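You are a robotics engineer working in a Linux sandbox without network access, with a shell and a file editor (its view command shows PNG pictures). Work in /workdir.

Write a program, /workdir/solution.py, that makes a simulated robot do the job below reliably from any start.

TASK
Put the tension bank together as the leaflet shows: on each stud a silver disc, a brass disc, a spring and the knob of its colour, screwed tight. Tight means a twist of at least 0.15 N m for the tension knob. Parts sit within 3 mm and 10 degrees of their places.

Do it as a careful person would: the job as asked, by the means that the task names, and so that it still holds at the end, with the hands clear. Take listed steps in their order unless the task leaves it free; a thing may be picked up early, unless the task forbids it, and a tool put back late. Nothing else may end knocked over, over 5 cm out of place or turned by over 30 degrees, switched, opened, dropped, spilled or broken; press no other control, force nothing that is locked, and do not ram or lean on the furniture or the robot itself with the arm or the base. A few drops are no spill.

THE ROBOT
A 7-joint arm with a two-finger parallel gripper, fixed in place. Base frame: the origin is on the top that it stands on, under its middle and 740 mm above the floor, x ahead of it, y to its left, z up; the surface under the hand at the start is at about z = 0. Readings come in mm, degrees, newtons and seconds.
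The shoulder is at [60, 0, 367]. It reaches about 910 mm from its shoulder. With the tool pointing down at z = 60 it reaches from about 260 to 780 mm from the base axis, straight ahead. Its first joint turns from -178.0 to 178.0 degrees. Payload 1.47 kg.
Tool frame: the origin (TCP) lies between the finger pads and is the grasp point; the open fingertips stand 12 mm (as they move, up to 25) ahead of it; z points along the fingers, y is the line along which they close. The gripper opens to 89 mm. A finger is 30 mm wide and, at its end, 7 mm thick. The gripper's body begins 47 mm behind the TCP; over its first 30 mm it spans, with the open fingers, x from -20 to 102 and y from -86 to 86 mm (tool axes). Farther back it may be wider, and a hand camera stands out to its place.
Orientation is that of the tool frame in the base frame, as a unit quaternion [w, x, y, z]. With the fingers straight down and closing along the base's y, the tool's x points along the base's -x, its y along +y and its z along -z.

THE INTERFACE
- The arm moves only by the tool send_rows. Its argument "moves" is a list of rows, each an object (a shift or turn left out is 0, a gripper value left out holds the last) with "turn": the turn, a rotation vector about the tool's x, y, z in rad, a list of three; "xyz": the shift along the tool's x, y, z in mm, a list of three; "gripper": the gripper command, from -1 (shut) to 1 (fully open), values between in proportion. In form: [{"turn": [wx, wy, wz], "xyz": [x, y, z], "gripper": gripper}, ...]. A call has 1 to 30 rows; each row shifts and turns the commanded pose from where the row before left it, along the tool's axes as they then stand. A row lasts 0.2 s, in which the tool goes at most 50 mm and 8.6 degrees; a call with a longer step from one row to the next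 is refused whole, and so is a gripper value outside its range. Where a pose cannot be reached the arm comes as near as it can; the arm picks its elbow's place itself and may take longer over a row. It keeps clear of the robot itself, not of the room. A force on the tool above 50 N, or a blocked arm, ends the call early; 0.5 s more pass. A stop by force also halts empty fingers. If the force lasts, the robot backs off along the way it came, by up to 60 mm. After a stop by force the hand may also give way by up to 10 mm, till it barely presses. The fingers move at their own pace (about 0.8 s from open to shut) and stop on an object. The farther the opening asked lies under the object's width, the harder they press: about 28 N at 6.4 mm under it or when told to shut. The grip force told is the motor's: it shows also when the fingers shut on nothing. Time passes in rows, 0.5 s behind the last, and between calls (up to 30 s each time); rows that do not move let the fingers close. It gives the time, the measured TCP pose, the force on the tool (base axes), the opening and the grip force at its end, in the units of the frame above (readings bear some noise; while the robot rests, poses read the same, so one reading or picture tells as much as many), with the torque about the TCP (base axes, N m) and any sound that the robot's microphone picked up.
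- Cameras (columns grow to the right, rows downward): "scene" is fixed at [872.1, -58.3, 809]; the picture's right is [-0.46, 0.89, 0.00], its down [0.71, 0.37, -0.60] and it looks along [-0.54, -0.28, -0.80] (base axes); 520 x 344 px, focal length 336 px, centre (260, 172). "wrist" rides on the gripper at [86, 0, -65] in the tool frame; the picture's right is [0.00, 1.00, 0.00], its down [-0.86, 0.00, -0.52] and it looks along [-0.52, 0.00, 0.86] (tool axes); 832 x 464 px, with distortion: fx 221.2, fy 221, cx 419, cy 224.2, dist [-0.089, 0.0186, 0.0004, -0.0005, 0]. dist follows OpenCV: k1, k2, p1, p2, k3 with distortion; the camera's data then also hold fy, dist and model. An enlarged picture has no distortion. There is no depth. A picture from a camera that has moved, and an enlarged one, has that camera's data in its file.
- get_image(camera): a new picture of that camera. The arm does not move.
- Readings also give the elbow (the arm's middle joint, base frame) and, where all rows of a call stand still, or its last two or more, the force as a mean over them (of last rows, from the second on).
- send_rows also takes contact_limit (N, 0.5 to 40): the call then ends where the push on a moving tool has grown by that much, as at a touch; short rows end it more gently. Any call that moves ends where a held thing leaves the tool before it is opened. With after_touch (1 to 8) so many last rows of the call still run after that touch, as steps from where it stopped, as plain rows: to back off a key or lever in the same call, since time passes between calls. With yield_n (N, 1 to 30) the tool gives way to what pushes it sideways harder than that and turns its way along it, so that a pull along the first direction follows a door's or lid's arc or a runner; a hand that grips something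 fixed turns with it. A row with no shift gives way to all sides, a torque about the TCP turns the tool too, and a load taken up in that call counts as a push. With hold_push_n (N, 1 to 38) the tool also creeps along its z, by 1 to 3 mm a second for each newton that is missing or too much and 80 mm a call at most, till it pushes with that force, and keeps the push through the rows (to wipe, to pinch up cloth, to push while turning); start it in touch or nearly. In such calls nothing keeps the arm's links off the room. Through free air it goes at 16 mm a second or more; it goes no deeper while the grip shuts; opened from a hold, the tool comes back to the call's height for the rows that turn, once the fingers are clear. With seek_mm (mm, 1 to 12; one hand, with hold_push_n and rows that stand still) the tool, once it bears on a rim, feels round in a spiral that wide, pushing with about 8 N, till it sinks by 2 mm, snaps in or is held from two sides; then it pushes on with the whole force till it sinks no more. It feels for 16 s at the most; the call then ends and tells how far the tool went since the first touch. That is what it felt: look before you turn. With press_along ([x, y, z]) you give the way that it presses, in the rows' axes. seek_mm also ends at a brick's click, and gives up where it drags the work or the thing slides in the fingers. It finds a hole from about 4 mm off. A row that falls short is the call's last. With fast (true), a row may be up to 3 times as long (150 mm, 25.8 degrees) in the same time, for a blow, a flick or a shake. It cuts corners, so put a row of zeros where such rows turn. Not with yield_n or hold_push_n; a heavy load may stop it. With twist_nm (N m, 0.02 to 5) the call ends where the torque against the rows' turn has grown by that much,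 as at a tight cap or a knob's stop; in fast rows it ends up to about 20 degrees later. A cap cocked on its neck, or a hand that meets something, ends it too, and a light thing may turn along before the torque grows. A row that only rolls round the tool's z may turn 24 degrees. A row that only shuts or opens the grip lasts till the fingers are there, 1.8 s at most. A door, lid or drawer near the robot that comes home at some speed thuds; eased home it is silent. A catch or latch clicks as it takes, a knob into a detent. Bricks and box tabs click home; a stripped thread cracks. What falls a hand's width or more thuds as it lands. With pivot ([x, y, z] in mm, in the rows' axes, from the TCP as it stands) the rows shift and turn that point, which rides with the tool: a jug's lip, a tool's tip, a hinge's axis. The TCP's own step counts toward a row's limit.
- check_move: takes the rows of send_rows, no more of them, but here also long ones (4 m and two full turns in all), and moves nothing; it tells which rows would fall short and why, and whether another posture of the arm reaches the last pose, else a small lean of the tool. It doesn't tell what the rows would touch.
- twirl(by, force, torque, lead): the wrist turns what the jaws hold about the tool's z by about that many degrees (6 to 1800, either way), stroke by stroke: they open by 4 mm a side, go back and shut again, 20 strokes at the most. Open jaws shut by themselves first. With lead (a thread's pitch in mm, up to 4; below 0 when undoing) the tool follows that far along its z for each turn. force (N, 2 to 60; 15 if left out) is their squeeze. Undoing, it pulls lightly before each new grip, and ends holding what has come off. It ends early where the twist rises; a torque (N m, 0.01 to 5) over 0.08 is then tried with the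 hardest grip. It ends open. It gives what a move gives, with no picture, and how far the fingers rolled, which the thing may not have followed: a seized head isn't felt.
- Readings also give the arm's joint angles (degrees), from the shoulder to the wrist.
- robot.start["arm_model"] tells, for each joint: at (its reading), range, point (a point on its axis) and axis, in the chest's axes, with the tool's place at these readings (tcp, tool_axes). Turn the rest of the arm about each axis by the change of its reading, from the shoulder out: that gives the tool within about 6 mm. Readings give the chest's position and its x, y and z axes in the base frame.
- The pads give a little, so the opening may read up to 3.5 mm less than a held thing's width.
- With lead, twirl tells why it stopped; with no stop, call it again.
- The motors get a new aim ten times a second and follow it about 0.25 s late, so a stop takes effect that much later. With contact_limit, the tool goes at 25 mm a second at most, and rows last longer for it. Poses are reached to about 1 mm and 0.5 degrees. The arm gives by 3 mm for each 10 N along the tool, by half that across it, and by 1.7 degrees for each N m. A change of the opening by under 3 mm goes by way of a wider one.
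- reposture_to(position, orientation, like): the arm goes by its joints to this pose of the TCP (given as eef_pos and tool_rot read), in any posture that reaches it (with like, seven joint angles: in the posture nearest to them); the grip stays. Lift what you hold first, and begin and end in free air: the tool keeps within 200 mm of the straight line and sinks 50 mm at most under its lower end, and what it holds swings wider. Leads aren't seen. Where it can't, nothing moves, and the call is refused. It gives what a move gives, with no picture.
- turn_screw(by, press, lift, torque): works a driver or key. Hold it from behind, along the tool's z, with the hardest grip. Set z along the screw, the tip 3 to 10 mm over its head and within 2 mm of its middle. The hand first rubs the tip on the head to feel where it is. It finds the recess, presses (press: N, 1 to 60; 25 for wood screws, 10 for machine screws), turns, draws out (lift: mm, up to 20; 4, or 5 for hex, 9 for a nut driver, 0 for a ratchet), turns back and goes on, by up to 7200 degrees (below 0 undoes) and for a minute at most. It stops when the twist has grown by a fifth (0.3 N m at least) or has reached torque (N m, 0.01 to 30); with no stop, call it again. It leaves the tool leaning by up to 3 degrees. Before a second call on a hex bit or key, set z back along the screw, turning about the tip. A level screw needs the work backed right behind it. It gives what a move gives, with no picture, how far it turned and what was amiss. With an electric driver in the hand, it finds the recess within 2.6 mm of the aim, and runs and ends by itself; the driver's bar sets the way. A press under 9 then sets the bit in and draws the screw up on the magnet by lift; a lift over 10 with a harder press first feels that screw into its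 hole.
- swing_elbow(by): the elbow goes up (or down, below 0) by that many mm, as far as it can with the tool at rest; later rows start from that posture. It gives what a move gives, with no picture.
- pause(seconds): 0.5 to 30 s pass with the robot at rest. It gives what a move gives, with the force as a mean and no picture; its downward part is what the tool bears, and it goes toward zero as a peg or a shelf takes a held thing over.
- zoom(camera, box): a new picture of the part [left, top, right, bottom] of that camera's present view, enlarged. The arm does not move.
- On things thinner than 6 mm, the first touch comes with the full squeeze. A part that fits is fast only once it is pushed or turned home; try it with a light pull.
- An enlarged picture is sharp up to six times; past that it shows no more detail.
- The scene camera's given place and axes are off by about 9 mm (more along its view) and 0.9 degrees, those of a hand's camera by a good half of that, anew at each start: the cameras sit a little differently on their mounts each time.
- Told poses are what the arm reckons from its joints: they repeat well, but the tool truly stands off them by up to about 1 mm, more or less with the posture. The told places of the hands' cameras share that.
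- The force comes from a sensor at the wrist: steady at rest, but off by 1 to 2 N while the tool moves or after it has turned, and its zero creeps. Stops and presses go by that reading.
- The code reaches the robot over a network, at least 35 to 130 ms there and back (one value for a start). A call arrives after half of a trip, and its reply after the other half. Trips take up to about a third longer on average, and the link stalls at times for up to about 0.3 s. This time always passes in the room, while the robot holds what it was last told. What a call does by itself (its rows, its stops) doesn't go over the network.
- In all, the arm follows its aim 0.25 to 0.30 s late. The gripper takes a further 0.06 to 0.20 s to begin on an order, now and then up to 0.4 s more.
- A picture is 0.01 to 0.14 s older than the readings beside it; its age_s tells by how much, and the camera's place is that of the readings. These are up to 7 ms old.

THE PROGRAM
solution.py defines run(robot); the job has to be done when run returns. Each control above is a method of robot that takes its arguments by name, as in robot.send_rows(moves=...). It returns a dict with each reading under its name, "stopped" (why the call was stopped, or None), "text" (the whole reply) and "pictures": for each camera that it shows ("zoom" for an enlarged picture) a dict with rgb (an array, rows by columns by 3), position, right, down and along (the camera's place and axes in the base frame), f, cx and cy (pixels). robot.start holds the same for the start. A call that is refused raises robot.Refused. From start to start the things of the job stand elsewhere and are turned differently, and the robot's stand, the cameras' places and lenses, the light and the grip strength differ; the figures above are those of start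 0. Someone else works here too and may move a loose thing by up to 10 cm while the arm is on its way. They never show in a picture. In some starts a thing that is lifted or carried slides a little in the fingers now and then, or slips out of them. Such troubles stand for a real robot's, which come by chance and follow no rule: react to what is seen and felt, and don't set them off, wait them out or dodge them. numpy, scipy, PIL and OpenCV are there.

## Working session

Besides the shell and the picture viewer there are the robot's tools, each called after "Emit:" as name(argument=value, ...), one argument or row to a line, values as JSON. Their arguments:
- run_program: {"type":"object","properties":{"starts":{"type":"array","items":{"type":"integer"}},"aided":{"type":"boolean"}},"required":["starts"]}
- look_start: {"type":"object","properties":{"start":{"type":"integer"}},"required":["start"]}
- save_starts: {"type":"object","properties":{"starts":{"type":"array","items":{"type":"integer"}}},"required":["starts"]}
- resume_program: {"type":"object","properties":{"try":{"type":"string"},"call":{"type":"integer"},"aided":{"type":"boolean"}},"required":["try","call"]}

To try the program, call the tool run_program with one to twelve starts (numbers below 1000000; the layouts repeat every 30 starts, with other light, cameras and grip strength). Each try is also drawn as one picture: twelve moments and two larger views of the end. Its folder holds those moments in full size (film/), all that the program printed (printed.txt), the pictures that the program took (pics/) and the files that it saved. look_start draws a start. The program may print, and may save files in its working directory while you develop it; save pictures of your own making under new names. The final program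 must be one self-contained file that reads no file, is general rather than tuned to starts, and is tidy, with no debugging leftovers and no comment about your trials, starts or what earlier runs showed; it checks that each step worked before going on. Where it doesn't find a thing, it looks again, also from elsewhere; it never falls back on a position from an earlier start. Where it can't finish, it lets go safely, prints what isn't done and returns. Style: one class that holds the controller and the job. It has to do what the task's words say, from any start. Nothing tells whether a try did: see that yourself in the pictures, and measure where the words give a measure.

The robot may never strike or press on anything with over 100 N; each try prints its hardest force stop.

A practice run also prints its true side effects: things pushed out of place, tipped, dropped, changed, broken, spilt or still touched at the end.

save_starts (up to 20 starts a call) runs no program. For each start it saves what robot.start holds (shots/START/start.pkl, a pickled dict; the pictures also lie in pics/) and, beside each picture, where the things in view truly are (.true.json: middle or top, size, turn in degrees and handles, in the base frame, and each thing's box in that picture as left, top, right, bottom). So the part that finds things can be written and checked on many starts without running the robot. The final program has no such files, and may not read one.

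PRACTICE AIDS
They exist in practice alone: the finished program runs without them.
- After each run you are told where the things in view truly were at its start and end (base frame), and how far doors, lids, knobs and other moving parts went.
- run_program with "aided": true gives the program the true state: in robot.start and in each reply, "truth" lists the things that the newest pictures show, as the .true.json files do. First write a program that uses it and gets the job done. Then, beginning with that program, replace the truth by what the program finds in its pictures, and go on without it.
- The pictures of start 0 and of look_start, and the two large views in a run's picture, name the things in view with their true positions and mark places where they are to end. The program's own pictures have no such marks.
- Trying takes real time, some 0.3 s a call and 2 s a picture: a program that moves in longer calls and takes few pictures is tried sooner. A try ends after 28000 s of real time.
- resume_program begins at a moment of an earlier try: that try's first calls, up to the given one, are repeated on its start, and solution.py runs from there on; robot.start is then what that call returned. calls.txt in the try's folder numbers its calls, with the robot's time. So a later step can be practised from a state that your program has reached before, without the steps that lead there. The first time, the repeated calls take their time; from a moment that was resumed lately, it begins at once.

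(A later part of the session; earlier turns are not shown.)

```bash
cd /workdir; sed -n 1060,1400p solution.py
```

```text
                        and unit(view.origin - point)[2] > 0.62 and self.furniture_distance(sight).min() > 4):
                    part = self.identify(bare, kind, point)
                    if part and not self.parts_near(part.centre, 15) and self.riddles_at(part.centre) < 4:
                        self.parts.append(part)

    def parts_near(self, point, distance):
        return [part for part in self.parts if np.linalg.norm((part.centre - point)[:2]) < distance]

    def riddles_at(self, point):
        """How often a thing at this point could not be made out."""
        return sum(np.linalg.norm((place - point)[:2]) < 15 for place in self.riddles)

    def forget(self, part):
        self.parts = [other for other in self.parts if other is not part]

    def loose(self, kind):
        """The known loose parts of a kind, and look-alikes that are unchecked or too many of their own kind."""
        twin = {"brass": "yellow", "yellow": "brass"}.get(kind)
        twins = sorted((part for part in self.parts if part.kind == twin),
                       key=lambda part: -part.score - abs(part.axis[2]) - part.sure)
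        return ([part for part in self.parts if part.kind == kind]
                + [part for rank, part in enumerate(twins) if not part.sure or rank >= self.wanted(twin)])

    def scan(self, point, distance=300, twist=0.0, half=None):
        """Look for loose parts round a point; with half, in an enlarged picture."""
        point = point * [1, 1, 0] + self.ground(point) * UP
        try:
            self.face(point, distance, twist, tilt=10)
        except Setback:
            return
        self.notice(self.look() if half is None else self.look(point, half))

    def survey(self):
        for x, y in ((-260, 110), (0, 20), (260, 110), (250, -190), (0, -190), (-250, -190)):
            self.scan(to_room(self.board, [x, y, 0]))

    def feel_stack(self, kind, index):
        """Feel whether one more part has fallen on to a stud; if so, it counts as loose."""
        gap, half = 11.0, SHAPES[kind].half
        place = self.stud(index, self.stack_top(index) + 2.5)
        pose = np.r_[place + fingertip(gap) * UP, bearing(place), 0]
        self.set_opening(gap)
        if self.travel(aloft(pose), gap) and not self.move(pose, step=4, touch=4):
            centre = self.stud(index, self.support(kind, place) + half)
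            if self.pose[2] - fingertip(gap) < centre[2] + half + 4:
                self.parts.append(new_part(kind, centre, UP, 1.0))
        self.rise()
        self.set_opening(50)

    def search(self, kind, where):
        """Look for one more part of a kind: round a point, on the bank, then all over the table."""
        studs = sorted(range(len(STUD_X)), key=lambda index: np.linalg.norm(self.stud(index, 0) - where))
        places = [to_room(self.board, [x, y, 0]) for y in (0, -200, 180) for x in (0, -180, 180, 340, -340)]
        places.sort(key=lambda place: np.linalg.norm(place - where))
        steps = [partial(self.scan, where, 260)]
        steps += [partial(self.scan, self.stud(index, 0), 190, half=75) for index in studs]
        steps += [partial(self.feel_stack, kind, index) for index in studs]
        steps += [partial(self.scan, place, 220, 40 * (k % 3 - 1)) for k, place in enumerate(places)]
        known = len(self.loose(kind))
        for step in steps:
            step()
            if len(self.loose(kind)) > known:
                return

    def choose(self, kind):
        """The best loose part of a kind. One that lies on the bank is in the way, so it comes first."""
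        if not self.loose(kind):
            self.search(kind, self.bank.origin)
        if not self.loose(kind):
            raise Missing(f"found no loose {NAMES[kind]}")
        return max(self.loose(kind), key=lambda part: part.score - 0.1 * part.tries + 0.1 * part.axis[2]
                   + (part.kind == kind) * 0.5 + (self.ground(part.centre) == PLATE_TOP))

    def examine(self, part):
        """Look at a part from above and, while in doubt, from three sides. Bring what is known of it
        up to date, and return the view that shows it best. What keeps showing from afar but cannot
        be made out from near by, such as a disc on its rim, is dragged so that it lies anew."""
        sightings = []
        for twist, tilt in ((0, 5), (60, -20), (-60, -20), (0, 45)):
            self.face(part.centre, 175, twist, tilt)
            view = self.look(part.centre, 60)
            seen = self.identify(without_labels(view, self.bank), part.kind, part.centre)
            if seen:
                sightings.append((seen, view))
                if abs(seen.axis[2]) > 0.98 or seen.score > SHAPES[seen.kind].least_score + 0.13:
                    break
        if sightings:
            seen, view = max(sightings, key=lambda sighting: sighting[0].score)
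            part.kind, part.centre, part.axis, part.sure = seen.kind, seen.centre, seen.axis, True
            self.notice(view)
            self.settle(part, 12.0)
            return view
        self.forget(part)
        self.riddles.append(part.centre)
        if self.riddles_at(part.centre) % 2:
            self.notice(view)
            self.scan(part.centre, 260)
        else:
            self.drag(part)
        for again in self.parts_near(part.centre, 15):
            again.tries = part.tries + 6
        raise Setback(f"a {NAMES[part.kind]} is not where it was")

    def settle(self, part, doubt):
        """Stand a nearly level part level on its support, if that is within doubt of its measured height."""
        if abs(part.axis[2]) > np.cos(np.radians(11)):
            part.axis = UP * np.sign(part.axis[2])
            height = self.support(part.kind, part.centre) + SHAPES[part.kind].half
            if abs(height - part.centre[2]) < doubt:
                part.centre = np.array([*part.centre[:2], height])
                return True
        return False

    # ------------------------------------------------------------ picking up

    def grasp_poses(self, part):
        """Poses in which the pads would close on a part, the best first. The hand likes to stay as it is
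        turned. A grasp that is askew to the part's axis comes last: it only serves to fetch the part."""
        shape, side = SHAPES[part.kind], bearing(part.centre)
        width, point = 2 * shape.radius, part.centre + shape.grip * part.axis
        turns = np.column_stack(table_of(np.arange(-150, 151, 5), np.arange(-35, 66, 5)))
        turns = np.vstack([[wrap(self.pose[3] - side), self.pose[4]], turns])
        workable = self.workable(poses_with([0, 0, fingertip(width) - 6], point, side + turns[:, 0], turns[:, 1]))
        choices, shifts, depths = table_of(np.flatnonzero(workable), [0, -5, 5, -8, 8, -11, 11, -13, 13],
                                           [7, 6, 4.5, 3, 2, 1])
        twists, tilts = turns[choices.astype(int)].T
        pads = np.column_stack([shifts, 0 * shifts, fingertip(width) - depths])
        poses = poses_with(pads, point, side + twists, tilts)
        held_axes = part.axis @ tool_axes(side + twists, tilts)
        askew, gaps, uprights = np.abs(held_axes[:, 1]), self.floor_gaps(poses, width), upright_tilt(held_axes)
        leans = np.maximum(np.abs(uprights - 12) - 48, 0)
        if part.kind in DISCS:
            # A disc that is to be levered over has to stand out under the fingers.
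            shifts = np.where(leans > shape.steady, 2 * (shifts + 8 * np.sign(uprights)), shifts)
            leans = np.clip(leans - LEVER_LEAN, np.minimum(leans, 12), None)
        cost = (((tilts - 3) / 22) ** 2 + np.minimum(((uprights - 3) / 25) ** 2, 4) + leans / 1.5
                + (twists / 90) ** 2 * (1 + (tilts / 20) ** 2) + (shifts / 10) ** 4 + np.abs(shifts) / 10
                + 0.15 * (7 - depths) ** 2 + 1.5 * (choices > 0) + 2 * (gaps < 1.2)
                + np.where(askew < SQUARE, (askew / 0.1) ** 2, 90 + 20 * askew))
        for heading in part.failed_headings:
            cost += 6 * np.cos(np.radians(poses[:, 3] - heading)) ** 8
        usable = (gaps > 0.3) & ((askew < 0.45) | (part.kind not in DISCS))
        return poses[usable][np.argsort(cost[usable])]

    def floor_gaps(self, poses, width):
        """How far the fingertips are over what lies under them."""
        sides = np.outer([-1, 1], [width / 2, width / 2 + 13])
        ends = np.column_stack(table_of([-15, 0, 15], sides, fingertip(width)))
        ends = ends @ tool_axes(poses[:, 3], poses[:, 4]).swapaxes(1, 2) + poses[:, None, :3]
        return np.min(ends[..., 2] - self.ground(ends), 1)

    def grasps(self, part):
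        """Grasps that leave the hand room, as (pose, opening); roomy ones first."""
        poses, width = self.grasp_poses(part), 2 * SHAPES[part.kind].radius
        for spare, margin, among, count in ((18, 4, 60, 20), (18, 0, 600, 80), (10, 0, len(poses), 1500)):
            ranks = np.unique(np.geomspace(1, max(among, 1), count).astype(int)) - 1
            for pose in poses[ranks[ranks < len(poses)]]:
                way = np.linspace(raised(pose, 0.8), aloft(pose), 5)
                if (self.clearance(way[0], width, width + spare + 2 * margin, part) >= 0
                        and self.clearance(way, width, width + spare, part) >= 0):
                    yield pose, width + spare

    def approach(self, part):
        """Choose a grasp and wait just over it; return it, and whether that took a move."""
        for pose, opening in islice(self.grasps(part), 12):
            if opening != self.opening:
                self.set_opening(opening)
            over = raised(pose, 38)
            if np.linalg.norm((over - self.pose)[:3]) < 12 and np.abs(wrap(over - self.pose)[3:]).max() < 1.5:
                if self.in_reach(pose):
                    return pose, False
            elif self.travel(aloft(pose), opening) and self.in_reach(pose):
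                self.move(over)
                return pose, True
        raise Setback(f"found no way to take a {NAMES[part.kind]}")

    def pick(self, part, kind):
        """Take up a part, if it proves to be of the kind wanted."""
        part.tries += 1
        from_above = self.examine(part)
        if part.kind != kind:
            raise Setback(f"what looked like a {NAMES[kind]} is a {NAMES[part.kind]}")
        if kind in DISCS:
            part.axis = side_up(from_above, part)
        pose, moved = self.approach(part)
        for _ in range(4):
            view = self.look(part.centre, 40)
            seen = locate([view, from_above], kind, part.centre, self.support(kind, part.centre), slack=6,
                          toward=part.axis if kind in DISCS else None)
            if seen.score < SHAPES[kind].least_score - 0.05:
                if part.tries == 1:
                    raise Setback(f"a {NAMES[kind]} has moved, or is hidden from over it")
                break
            part.centre, part.axis = seen.centre, seen.axis
            if self.settle(part, 5.0):
                seen = fit_part([close_up(view, part.centre, kind)], kind, part.centre, part.axis, (1.5, 1.5, 0), 0)
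                part.centre = seen.centre
            pose, moved = self.approach(part)
            if not moved:
                break
        self.close_on(part, pose)

    def close_on(self, part, pose):
        """Go down to a grasp and shut the fingers; for a flat part, first feel for what it lies on."""
        opening, full = self.opening, 2 * SHAPES[part.kind].radius
        extra = 5 if self.floor_gaps(pose[None], full)[0] < 1.5 else 0
        part.failed_headings.append(pose[3])
        self.move(raised(pose, 24))
        if not self.move(raised(pose, -extra), step=2, touch=4) and self.pose[2] > pose[2] + 2.5:
            raise Setback(f"a finger touched something on the way down to a {NAMES[part.kind]}")
        width = self.set_opening(0)
        at, axes = tool_reading(self.reply)
        axis = part.axis @ axes
        square = abs(axis[1]) < SQUARE + 0.02
        if not (full - 3 if square and part.kind != "spring" else 12) < width < full + (2 if square else 5):
            self.set_opening(opening)
            raise Setback(f"the fingers did not close across a {NAMES[part.kind]}")
        self.forget(part)
        self.held = Record(kind=part.kind, width=width, centre=(part.centre - at) @ axes * [1, 0, 1],
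                           axis=unit(axis * [1, not square, 1]))
        self.move(raised(self.pose, 8), step=4)

    def slides(self, part):
        """Shifts that take a part along its ground without pushing it into anything, to roomy places first."""
        things, radius = self.uprights(part), SHAPES[part.kind].radius
        turns, lengths = table_of(np.radians(np.arange(0, 360, 10)), np.arange(10, 51, 5))
        shifts = lengths[:, None] * np.column_stack([np.cos(turns), np.sin(turns), 0 * turns])
        ways = part.centre + np.linspace(0 * shifts, shifts, 11, axis=1)
        gaps = np.linalg.norm(ways[..., None, :2] - things[:, :2], axis=-1) - things[:, 2] - radius
        off_plate = box_distance(to_frame(self.bank, ways) * [1, 1, 0], PLATE)
        if self.ground(part.centre) == PLATE_TOP:
            usable = off_plate[:, -1] < -6
        else:
            usable = self.ground(ways[:, -1]) == self.ground(part.centre)
            gaps = np.dstack([gaps, off_plate - radius])
        squeeze = np.max(np.minimum(gaps[:, :1], -2) - gaps, (1, 2))
        cost = 4 * np.maximum(squeeze, 0) + lengths / 10 - np.minimum(gaps[:, -1].min(1), 20)
        for place in self.spoilt_places:
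            cost += 15 * (np.linalg.norm((ways[:, -1] - place)[:, :2], axis=1) < 12)
        usable &= squeeze < 3
        return shifts[usable][np.argsort(cost[usable])]

    def drags(self, part):
        """Poses that set the shut fingers on top of a part, each with a shift that they have room for."""
        top = part.centre + stands_above(SHAPES[part.kind], -part.axis) * UP
        xs, ys, twists = table_of([0, -4, 4, -8, 8, -12, 12], [0, -4, 4], np.arange(-90, 91, 15))
        tips = np.column_stack([xs, ys, fingertip(0) + 0 * xs])
        poses = poses_with(tips, top, bearing(top) + twists, 0 * twists)[np.argsort(np.hypot(xs, 2 * ys))]
        poses = [pose for pose in poses[self.workable(poses)]
                 if self.clearance(np.linspace(raised(pose, 1), aloft(pose), 4), 0, 0, part) >= 0]
        for shift in self.slides(part)[:40]:
            for pose in poses[:40]:
                if self.clearance(np.linspace(pose, pose + [*shift, 0, 0], 6) + [0, 0, 1, 0, 0], 0, 0, part) >= 0:
                    yield pose, shift

    def drag(self, part):
        """Press the shut fingers lightly on a part, and slide it to where there is room to grip it."""
        self.set_opening(0)
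        for pose, shift in islice(self.drags(part), 8):
            if self.travel(aloft(pose), 0) and self.in_reach(pose):
                self.move(raised(pose, 24))
                depth = min(pose[2] - fingertip(0) - self.ground(part.centre) - 2, 10)
                if not self.move(raised(pose, -depth), step=2, touch=3):
                    self.slide(shift, push=5, opening=0)
                self.rise()
                self.set_opening(50)
                self.forget(part)
                self.spoilt_places.append(part.centre + shift)
                self.search(part.kind, part.centre + shift)
                return
        self.set_opening(50)
        raise Setback(f"found no way to slide a {NAMES[part.kind]}")

    def make_room(self, part):
        """Help a part that cannot be taken as it lies: by turns, slide it aside or take a neighbour away."""
        part.tries += 1
        crowd = [other for other in self.parts_near(part.centre, 55) if other is not part]
        if crowd and part.tries % 2:
            other = min(crowd, key=lambda other: np.linalg.norm(other.centre - part.centre) + 10 * other.tries)
            self.pick(other, other.kind)
            self.set_down()
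        else:
            self.examine(part)
            self.drag(part)

    # ------------------------------------------------------------ putting down

    def holds(self):
        return self.held is not None and self.reply["gripper_width"] > self.held.width - 6

    def check_hold(self):
        if not self.holds():
            raise Setback(f"a {NAMES[self.held.kind]} slipped out")

    def study_hold(self, view):
        """Measure how the part lies in the fingers; it may have slid down or swung between them."""
        held, (at, axes) = self.held, view.tool
        patch = close_up(view, at + axes @ held.centre, held.kind)
        patch.origin, patch.axes = (patch.origin - at) @ axes, axes.T @ patch.axes
        fits = []
        for slide, swing in zip(*table_of([0, 3, 6], [0, -25, 25, -50, 50])):
            axis = Rotation.from_euler("y", swing, degrees=True).apply(held.axis)
            shift, lean, doubt = ((2, 0.5, 2), 8, 0.1) if swing else ((0.6, 0.4, 1.5), 1.5, 0.004 * slide)
            fits.append(fit_part([patch], held.kind, held.centre - slide * UP @ axes, axis, shift, lean, trust=0.012))
            fits[-1].score -= doubt
        best = max(fits, key=lambda fit: fit.score)
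        if best.score < SHAPES[held.kind].least_score - 0.12:
            raise Setback(f"cannot see how a {NAMES[held.kind]} lies in the fingers")
        held.centre, held.axis = best.centre, best.axis

    def over_stud(self, index, foot, heading, tilt):
        """The pose in which the held part's foot is at a height on a stud's line."""
        middle = self.stud(index, foot + SHAPES[self.held.kind].half)
        return poses_with(self.held.centre, middle, [heading], [tilt])[0]

    def release_height(self, index, heading, tilt):
        """The lowest that the held part can be brought on a stud with room to open the fingers."""
        held = self.held
        lowest = THREAD_START + 1 if held.kind in COLOURS else SHAPES[held.kind].seat + 1.5
        for foot in np.arange(lowest, THREAD_START + 2.1, 1.0):
            pose = self.over_stud(index, foot, heading, tilt)
            if self.clearance(pose, held.width, held.width + 14, self.stacks[index]) >= 0:
                return foot
        return None

    def carry_to_stud(self, index):
        """Hold the part upright over a stud; tell whether that can be done."""
        tilt, side = upright_tilt(self.held.axis), bearing(self.stud(index, 0))
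        if not -24 < tilt < 36 or abs(self.held.axis[1]) > SQUARE:
            return False
        options = []
        for twist in np.arange(-90, 91, 15.0):
            foot = self.release_height(index, side + twist, tilt)
            if foot is not None and self.workable(self.over_stud(index, foot, side + twist, tilt)[None])[0]:
                options.append((foot / 3 + (twist / 60) ** 2 * (1 + (tilt / 15) ** 2), side + twist, foot))
        return any(self.travel(self.over_stud(index, HOVER, heading, tilt), self.held.width)
                   and self.in_reach(self.over_stud(index, foot, heading, tilt))
                   for _, heading, foot in sorted(options))

    def feel_for_hole(self, level):
        """Lower the held part past a stud's tip, which it meets in the pose given. Where it bears on
```

```bash
cd /workdir; sed -n 1400,1660p solution.py; cat runs/038_start2016/printed.txt; sed -n 340,445p runs/038_start2016/calls.txt | cut -c1-160; ls runs/038_start2016/pics | grep png | tr '\n' ' '
```

```text
        """Lower the held part past a stud's tip, which it meets in the pose given. Where it bears on
        the tip, lift it and try the likeliest place close by; return the offset that worked."""
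        offsets = np.column_stack(table_of(np.arange(-3.5, 3.6, 0.25), np.arange(-3.5, 3.6, 0.25), [0], [0], [0]))
        chances = np.exp(-np.sum(offsets ** 2, 1) / 5)
        for _ in range(12):
            offset = offsets[chances.argmax()]
            self.move(raised(level + offset, 4), step=20)
            self.check_hold()
            if self.move(raised(level + offset, -5), step=1.5, touch=4) or self.pose[2] < level[2] - 3.5:
                return offset
            for tried, doubt in (((self.pose - level) * [1, 1, 0, 0, 0], 0.9), (offset, 0.4)):
                chances *= 1 - doubt * np.exp(-np.sum((offsets - tried) ** 2, 1) / 0.9)
            self.move(raised(self.pose, 4))
        return None

    def thread_on(self, index):
        """Lower the held part on to a stud and let go; tell whether it could be held upright there."""
        refound, misses = False, 0
        for _ in range(6):
            if not self.carry_to_stud(index):
                return False
            self.check_hold()
            expected = self.stud(index, 50)
            view = self.look(expected, 80)
            self.study_hold(view)
            if not self.follow_bank(view, index) and not refound:
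                self.refind_bank(index)
                refound = True
                continue
            heading, tilt = self.pose[3], upright_tilt(self.held.axis)
            if np.linalg.norm(self.stud(index, 50) - expected) > 3 or abs(tilt - self.pose[4]) > 6:
                continue
            tilt = self.pose[4] if abs(tilt - self.pose[4]) < 2.5 else tilt
            foot = self.release_height(index, heading, tilt) or THREAD_START + 1
            offset = self.feel_for_hole(self.over_stud(index, STUD_TOP, heading, tilt))
            if offset is not None:
                self.move(self.over_stud(index, foot, heading, tilt) + offset, step=3, touch=4)
                self.set_opening(self.held.width + 14)
                clear = self.over_stud(index, HOVER, heading, tilt)
                self.held = None
                self.move(clear)
                return True
            misses += 1
            if misses == 2:
                break
        raise Setback(f"a {NAMES[self.held.kind]} would not go on to its stud")

    def resting_places(self):
        """Poses in which to let go of the held part over a free piece of the mat, the best first.
        It is turned so that it settles upright if the hand can turn that far, else as far as it can."""
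        held, shape = self.held, SHAPES[self.held.kind]
        wish = upright_tilt(held.axis)
        xs, ys, twists, leans = table_of(np.arange(-360, 361, 30), [-150, -120, -90, 90], [0, -45, 45, -80, 80],
                                         np.arange(0, 150, 5))
        spots = to_room(self.board, np.column_stack([xs, ys, 0 * xs]))
        headings, tilts = bearing(spots) + twists, wish - np.sign(wish - 14) * leans
        axes = tool_axes(headings, tilts)
        corners = np.vstack([box_points(box, 500) for box in hand_boxes(held.width, held.width + 14)])
        heights = stands_above(shape, axes @ held.axis)
        drops = np.maximum(3.2 - heights - (axes[:, 2] @ (corners - held.centre).T).min(1), 0.5)
        spots[:, 2] = MAT_TOP + heights + drops
        things = self.uprights(None)
        room = (np.linalg.norm(spots[:, None, :2] - things[:, :2], axis=-1) - things[:, 2]).min(1)
        room = np.minimum(room, box_distance(to_frame(self.bank, spots) * [1, 1, 0], PLATE))
        radius = np.linalg.norm((spots - SHOULDER)[:, :2], axis=1)
        topples = leans > np.where((held.kind in DISCS) & (drops < 1), LEVER_LEAN, shape.steady)
        cost = (drops / 3 + leans / 8 + 25 * topples + np.maximum(tilts - 60, 0) / 4 - np.minimum(room, 70) / 12
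                + np.abs(twists) / 30 * (1 + np.abs(tilts) / 30) + np.abs(radius - 540) / 80)
        usable = (room > 35) & (radius < 680) & (drops < 40) & (tilts > -56) & (tilts < 80)
        for place in self.spoilt_places:
            cost += 15 * (np.linalg.norm((spots - place)[:, :2], axis=1) < 70)
        poses = poses_with(held.centre, spots, headings, tilts)[usable][np.argsort(cost[usable])]
        for first in range(0, len(poses), 300):
            share = poses[first:first + 300]
            yield from share[self.workable(share)]

    def lever_shift(self, pose):
        """The shift that tips the held disc over, once it stands on its rim in a pose; zero if none is needed."""
        axis = tool_axes(*pose[3:]) @ self.held.axis
        if self.held.kind not in DISCS or angle_between(axis, UP) < SHAPES[self.held.kind].steady - 10:
            return np.zeros(3)
        return -unit(axis * [1, 1, 0]) * SILVER.radius * (1 - axis[2])

    def set_down(self):
        """Put the held part on the mat, upright if that can be done, and see where it comes to rest."""
        held = self.held
        ways = (np.linspace(pose, pose + [*self.lever_shift(pose), 0, 0], 3) for pose in self.resting_places())
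        clear = (way for way in ways if self.clearance(way, held.width, held.width + 14) >= 0)
        for pose, _, last in islice(clear, 30):
            if self.travel(aloft(pose), held.width) and self.in_reach(pose):
                shift = (last - pose)[:3]
                self.spoilt_places.append(pose[:3])
                self.move(raised(pose, 25))
                if not self.move(raised(pose, -4 * shift.any()), step=2, touch=3) and shift.any():
                    self.slide(shift, push=10, opening=held.width + 14)
                self.spoilt_places.pop()
                self.set_opening(held.width + 14)
                at, axes = tool_reading(self.reply)
                self.held = None
                self.move(raised(self.pose, 50), step=15)
                self.search(held.kind, at + axes @ held.centre)
                return
        raise Setback(f"found no free place for a {NAMES[held.kind]}")

    def foot_on_stud(self, kind, index):
        """The height of a part's foot on a stud, seen from here or else from other sides; None if it is not there."""
        shape = SHAPES[kind]
        centres = np.array([self.stud(index, foot + shape.half) for foot in np.arange(shape.seat, STUD_TOP + 1)])
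        for twist in (None, 50, -50):
            if twist is not None:
                self.face(centres[0], 170, twist, tilt=-15)
            view = self.look(centres[3], 45)
            patches = [close_up(view, centres.mean(0), kind, half=42)]
            scores = agreement(patches[0], 0, shape, centres, np.tile(UP, (len(centres), 1)))
            fits = [fit_part(patches, kind, centre, UP, (0.7, 0.7, 0.7), 2, trust=0.008)
                    for centre in (centres[0], centres[scores.argmax()])]
            seen = max(fits, key=lambda fit: fit.score - 0.005 * fit.centre[2])
            if seen.score > shape.least_score - 0.1:
                return seen.centre[2] - shape.half
        return None

    # ------------------------------------------------------------ the job

    def tighten(self, index):
        """Screw a knob down until it holds the twist asked for."""
        kind, opening = COLOURS[index], 2 * KNOB.radius + 16
        heading = bearing(self.stud(index, 0)) + 70

        def grip(foot):
            return np.r_[self.stud(index, foot + 2 + fingertip(2 * KNOB.radius)), heading, 0]

        self.set_opening(opening)
        if not self.travel(grip(HOVER - 5), opening):
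            raise Setback("found no way to a knob on its stud")
        self.follow_bank(self.look(self.stud(index, 40), 80), index)
        foot = self.foot_on_stud(kind, index)
        if foot is None or not self.travel(grip(HOVER - 5), opening):
            self.refind_bank(index)
            raise Setback(f"cannot get at the {NAMES[kind]} on its stud")
        if not self.move(grip(foot), step=4, touch=4):
            raise Setback("a finger touched a knob on its stud")
        for _ in range(4):
            self.reply = self.robot.twirl(by=1200, force=15, torque=TIGHT + 0.1, lead=1.0)
            self.adopt_reading()
            if self.reply["stopped"]:
                break
        twist = self.felt_twist(opening)
        self.move(raised(self.pose, 45))
        foot = self.foot_on_stud(kind, index)
        if twist < TIGHT + 0.04 or foot is None or foot > KNOB.seat + 2.5:
            raise Setback(f"the {NAMES[kind]} is not tight yet")
        print(f"The {NAMES[kind]} holds {twist:.2f} N m.")

    def felt_twist(self, opening):
        """Grip a knob, turn it on little by little, and return the twist that it holds. Readings
        scatter, and fall where the pads slip over its flutes, so the best mean of three counts."""
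        self.move(self.pose + [0, 0, 0, np.clip(self.reply["joint angles"][6] - 60, 0, 120), 0])
        free = self.reply["wrist_torque"][2]
        self.set_opening(0)
        readings, twist = [], 0.0
        while len(readings) < 14 and twist < TIGHT + 0.12:
            self.move(self.pose - [0, 0, 0, 2.5, 0])
            readings.append(self.reply["wrist_torque"][2] - free)
            twist = max(twist, sum(readings[-3:]) / 3)
        self.set_opening(opening)
        self.adopt_reading()
        return twist

    def recover(self):
        """After a setback: get clear, put down what is held, and look for what has fallen."""
        where = self.pose[:3]
        self.rise()
        if self.holds():
            self.set_down()
        elif self.held:
            fallen, self.held = self.held.kind, None
            self.set_opening(50)
            self.search(fallen, where)

    def attempt(self, step, *arguments, tries=18):
        """Repeat a step until it works; tell whether it did."""
        for _ in range(tries):
            try:
                if step(*arguments) is not False:
                    return True
            except (Setback, self.robot.Refused) as setback:
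                print(f"Setback: {setback}")
                if isinstance(setback, Missing):
                    return False
                try:
                    self.recover()
                except (Setback, self.robot.Refused) as further:
                    print(f"Setback: {further}")
        return False

    def mount(self, kind, index):
        """Bring one part on to a stud. Tell False where this only got as far as to make room round
        the part, or to stand it up."""
        if self.held:
            self.recover()
        part = self.choose(kind)
        if part.tries % 3 == 2:
            self.make_room(part)
            return False
        self.pick(part, kind)
        side_in_doubt = kind in DISCS and abs(part.axis[2]) < 0.96
        if side_in_doubt or not self.thread_on(index):
            self.set_down()
            return False
        if self.foot_on_stud(kind, index) is None:
            self.search(kind, self.stud(index, 0))
            raise Setback(f"a {NAMES[kind]} is not on its stud")
        self.stacks[index].append(kind)
        for mistaken in [other for other in self.parts if not self.wanted(other.kind)]:
            self.forget(mistaken)
            self.scan(mistaken.centre, 220, twist=30)
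        return True

    def prepare(self, views):
        """Find the bank in the next view that shows it, and measure it and what lies round it."""
        self.board = self.bank = next(filter(None, map(spot_bank, views)), None)
        if self.bank is None:
            raise Missing("did not find the bank")
        self.draw_back()
        self.calibrate()
        self.measure_leaflet()
        self.survey()

    def withdraw(self):
        """Put down anything still held, and draw the hand clear."""
        if self.holds():
            self.rise()
            self.set_down()
        self.move(raised(self.pose, max(170 - self.pose[2], 0)))

    def work(self):
        undone = []
        if not self.attempt(self.prepare, self.first_views(), tries=5):
            print("Not done: the bank was not found, so nothing is assembled.")
            return
        for layer, name in enumerate(("silver", "brass", "spring", None)):
            for index, colour in enumerate(COLOURS):
                kind = name or colour
                if len(self.stacks[index]) < layer or not self.attempt(self.mount, kind, index):
                    undone.append(f"no {NAMES[kind]} on the {colour} stud")
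                elif kind in COLOURS and not self.attempt(self.tighten, index, tries=3):
                    undone.append(f"the {NAMES[kind]} is not tight")
        self.attempt(self.withdraw, tries=3)
        print("Not done: " + "; ".join(undone) if undone else "The tension bank is assembled and tight.")


def run(robot):
    TensionBank(robot).work()
Setback: the fingers did not close across a spring
Setback: a spring is not where it was
Setback: a move ended early (the held thing left the tool; the commanded pose is now the measured one)
Setback: the yellow knob is not tight yet
Setback: the yellow knob is not tight yet
Setback: the yellow knob is not tight yet
The green knob holds 0.29 N m.
The red knob holds 0.28 N m.
The blue knob holds 0.30 N m.
Not done: the yellow knob is not tight
340 485.9 s zoom
341 487.4 s check_move
342 488.4 s send_rows
343 491.7 s send_rows
344 493.1 s send_rows
345 494.3 s send_rows
346 495.7 s send_rows
347 497.8 s reposture_to
348 497.8 s check_move
349 497.9 s zoom
350 500.0 s send_rows
351 502.0 s send_rows
352 504.4 s send_rows
353 505.7 s send_rows
354 506.9 s send_rows
355 506.9 s zoom
356 509.1 s reposture_to
357 509.1 s zoom
358 513.4 s send_rows
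359 514.7 s reposture_to
360 514.7 s check_move
361 515.9 s send_rows
362 516.0 s zoom
363 517.9 s check_move
364 518.9 s send_rows
365 522.1 s send_rows
366 523.8 s send_rows
367 525.0 s send_rows
368 526.5 s send_rows
369 527.4 s reposture_to
370 528.8 s send_rows
371 530.5 s reposture_to
372 530.5 s get_image
373 536.9 s reposture_to
374 537.0 s zoom
375 543.3 s send_rows
376 544.5 s reposture_to
377 544.5 s check_move
378 545.8 s send_rows
379 545.8 s zoom
380 547.7 s check_move
381 548.7 s send_rows
382 551.9 s send_rows
383 553.1 s send_rows
384 554.3 s send_rows
385 555.7 s send_rows
386 557.8 s reposture_to
387 557.9 s check_move
388 557.9 s zoom
389 560.3 s send_rows
390 562.3 s send_rows
391 563.3 s send_rows
392 564.5 s send_rows
393 565.8 s send_rows
394 565.8 s zoom
395 567.5 s send_rows
396 569.6 s reposture_to
397 569.7 s zoom
398 569.8 s zoom
399 570.9 s reposture_to
400 574.3 s send_rows
401 640.0 s twirl
402 700.4 s twirl
403 761.4 s twirl
404 821.9 s twirl
405 826.1 s send_rows
406 827.3 s send_rows
407 828.3 s send_rows
408 829.4 s send_rows
409 830.4 s send_rows
410 831.4 s send_rows
411 832.4 s send_rows
412 833.4 s send_rows
413 834.4 s send_rows
414 835.4 s send_rows
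415 836.4 s send_rows
416 837.4 s send_rows
417 838.4 s send_rows
418 839.4 s send_rows
419 840.4 s send_rows
420 841.4 s send_rows
421 842.4 s send_rows
422 843.6 s send_rows
423 843.7 s zoom
424 844.7 s send_rows
425 849.2 s reposture_to
426 849.2 s zoom
427 849.3 s zoom
428 850.5 s reposture_to
429 853.9 s send_rows
430 918.6 s twirl
431 979.3 s twirl
432 1039.8 s twirl
433 1101.1 s twirl
434 1105.3 s send_rows
435 1106.5 s send_rows
436 1107.5 s send_rows
437 1108.5 s send_rows
438 1109.5 s send_rows
439 1110.5 s send_rows
440 1111.5 s send_rows
441 1112.5 s send_rows
442 1113.6 s send_rows
443 1114.6 s send_rows
444 1115.6 s send_rows
445 1116.6 s send_rows
000_scene.png 000_wrist.png 004_wrist.png 007_wrist.png 009_wrist.png 012_wrist.png 016_wrist.png 021_wrist.png 025_wrist.png 027_wrist.png 030_wrist.png 032_wrist.png 035_wrist.png 038_wrist.png 041_wrist.png 043_wrist.png 046_wrist.png 048_zoom.png 054_zoom.png 065_zoom.png 076_zoom.png 078_zoom.png 084_zoom.png 094_zoom.png 102_zoom.png 104_zoom.png 110_zoom.png 120_zoom.png 134_zoom.png 136_zoom.png 142_zoom.png 152_zoom.png 162_zoom.png 165_zoom.png 170_zoom.png 180_zoom.png 187_zoom.png 189_zoom.png 195_zoom.png 205_zoom.png 218_zoom.png 220_zoom.png 225_zoom.png 235_zoom.png 245_zoom.png 247_zoom.png 253_zoom.png 262_zoom.png 272_zoom.png 274_zoom.png 279_zoom.png 289_zoom.png 296_zoom.png 298_zoom.png 303_zoom.png 313_zoom.png 319_zoom.png 321_zoom.png 326_zoom.png 335_zoom.png 340_zoom.png 350_zoom.png 356_zoom.png 358_zoom.png 360_zoom.png 365_zoom.png 369_zoom.png 372_wrist.png 374_wrist.png 377_zoom.png 382_zoom.png 391_zoom.png 398_zoom.png 400_zoom.png 405_zoom.png 415_wrist.png 418_zoom.png 423_zoom.png 432_zoom.png 439_zoom.png 442_zoom.png 443_zoom.png 472_zoom.png 475_zoom.png 476_zoom.png 505_zoom.png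 508_zoom.png 509_zoom.png 537_zoom.png 539_zoom.png 544_zoom.png 553_zoom.png 562_zoom.png 565_zoom.png 566_zoom.png 582_zoom.png 584_zoom.png 589_zoom.png 598_zoom.png 607_zoom.png 610_zoom.png 611_zoom.png 630_zoom.png 632_zoom.png 637_zoom.png 646_zoom.png 655_zoom.png 658_zoom.png 659_zoom.png 679_zoom.png 
```

```bash
cd /workdir; python3 - <<'E'
from PIL import Image, ImageDraw
d='runs/038_start2016/pics/'
names=['398_zoom','400_zoom','405_zoom','415_wrist','418_zoom','423_zoom','432_zoom','439_zoom','442_zoom','443_zoom','472_zoom','562_zoom']
W,H=640,357
m=Image.new('RGB',(W*3,H*4))
for k,n in enumerate(names):
    im=Image.open(d+n+'.png').convert('RGB').resize((W,H))
    ImageDraw.Draw(im).text((5,5),n,fill=(255,0,255))
    m.paste(im,((k%3)*W,(k//3)*H))
m.save('dev/m.png')
E
```

```text
(no output)
```

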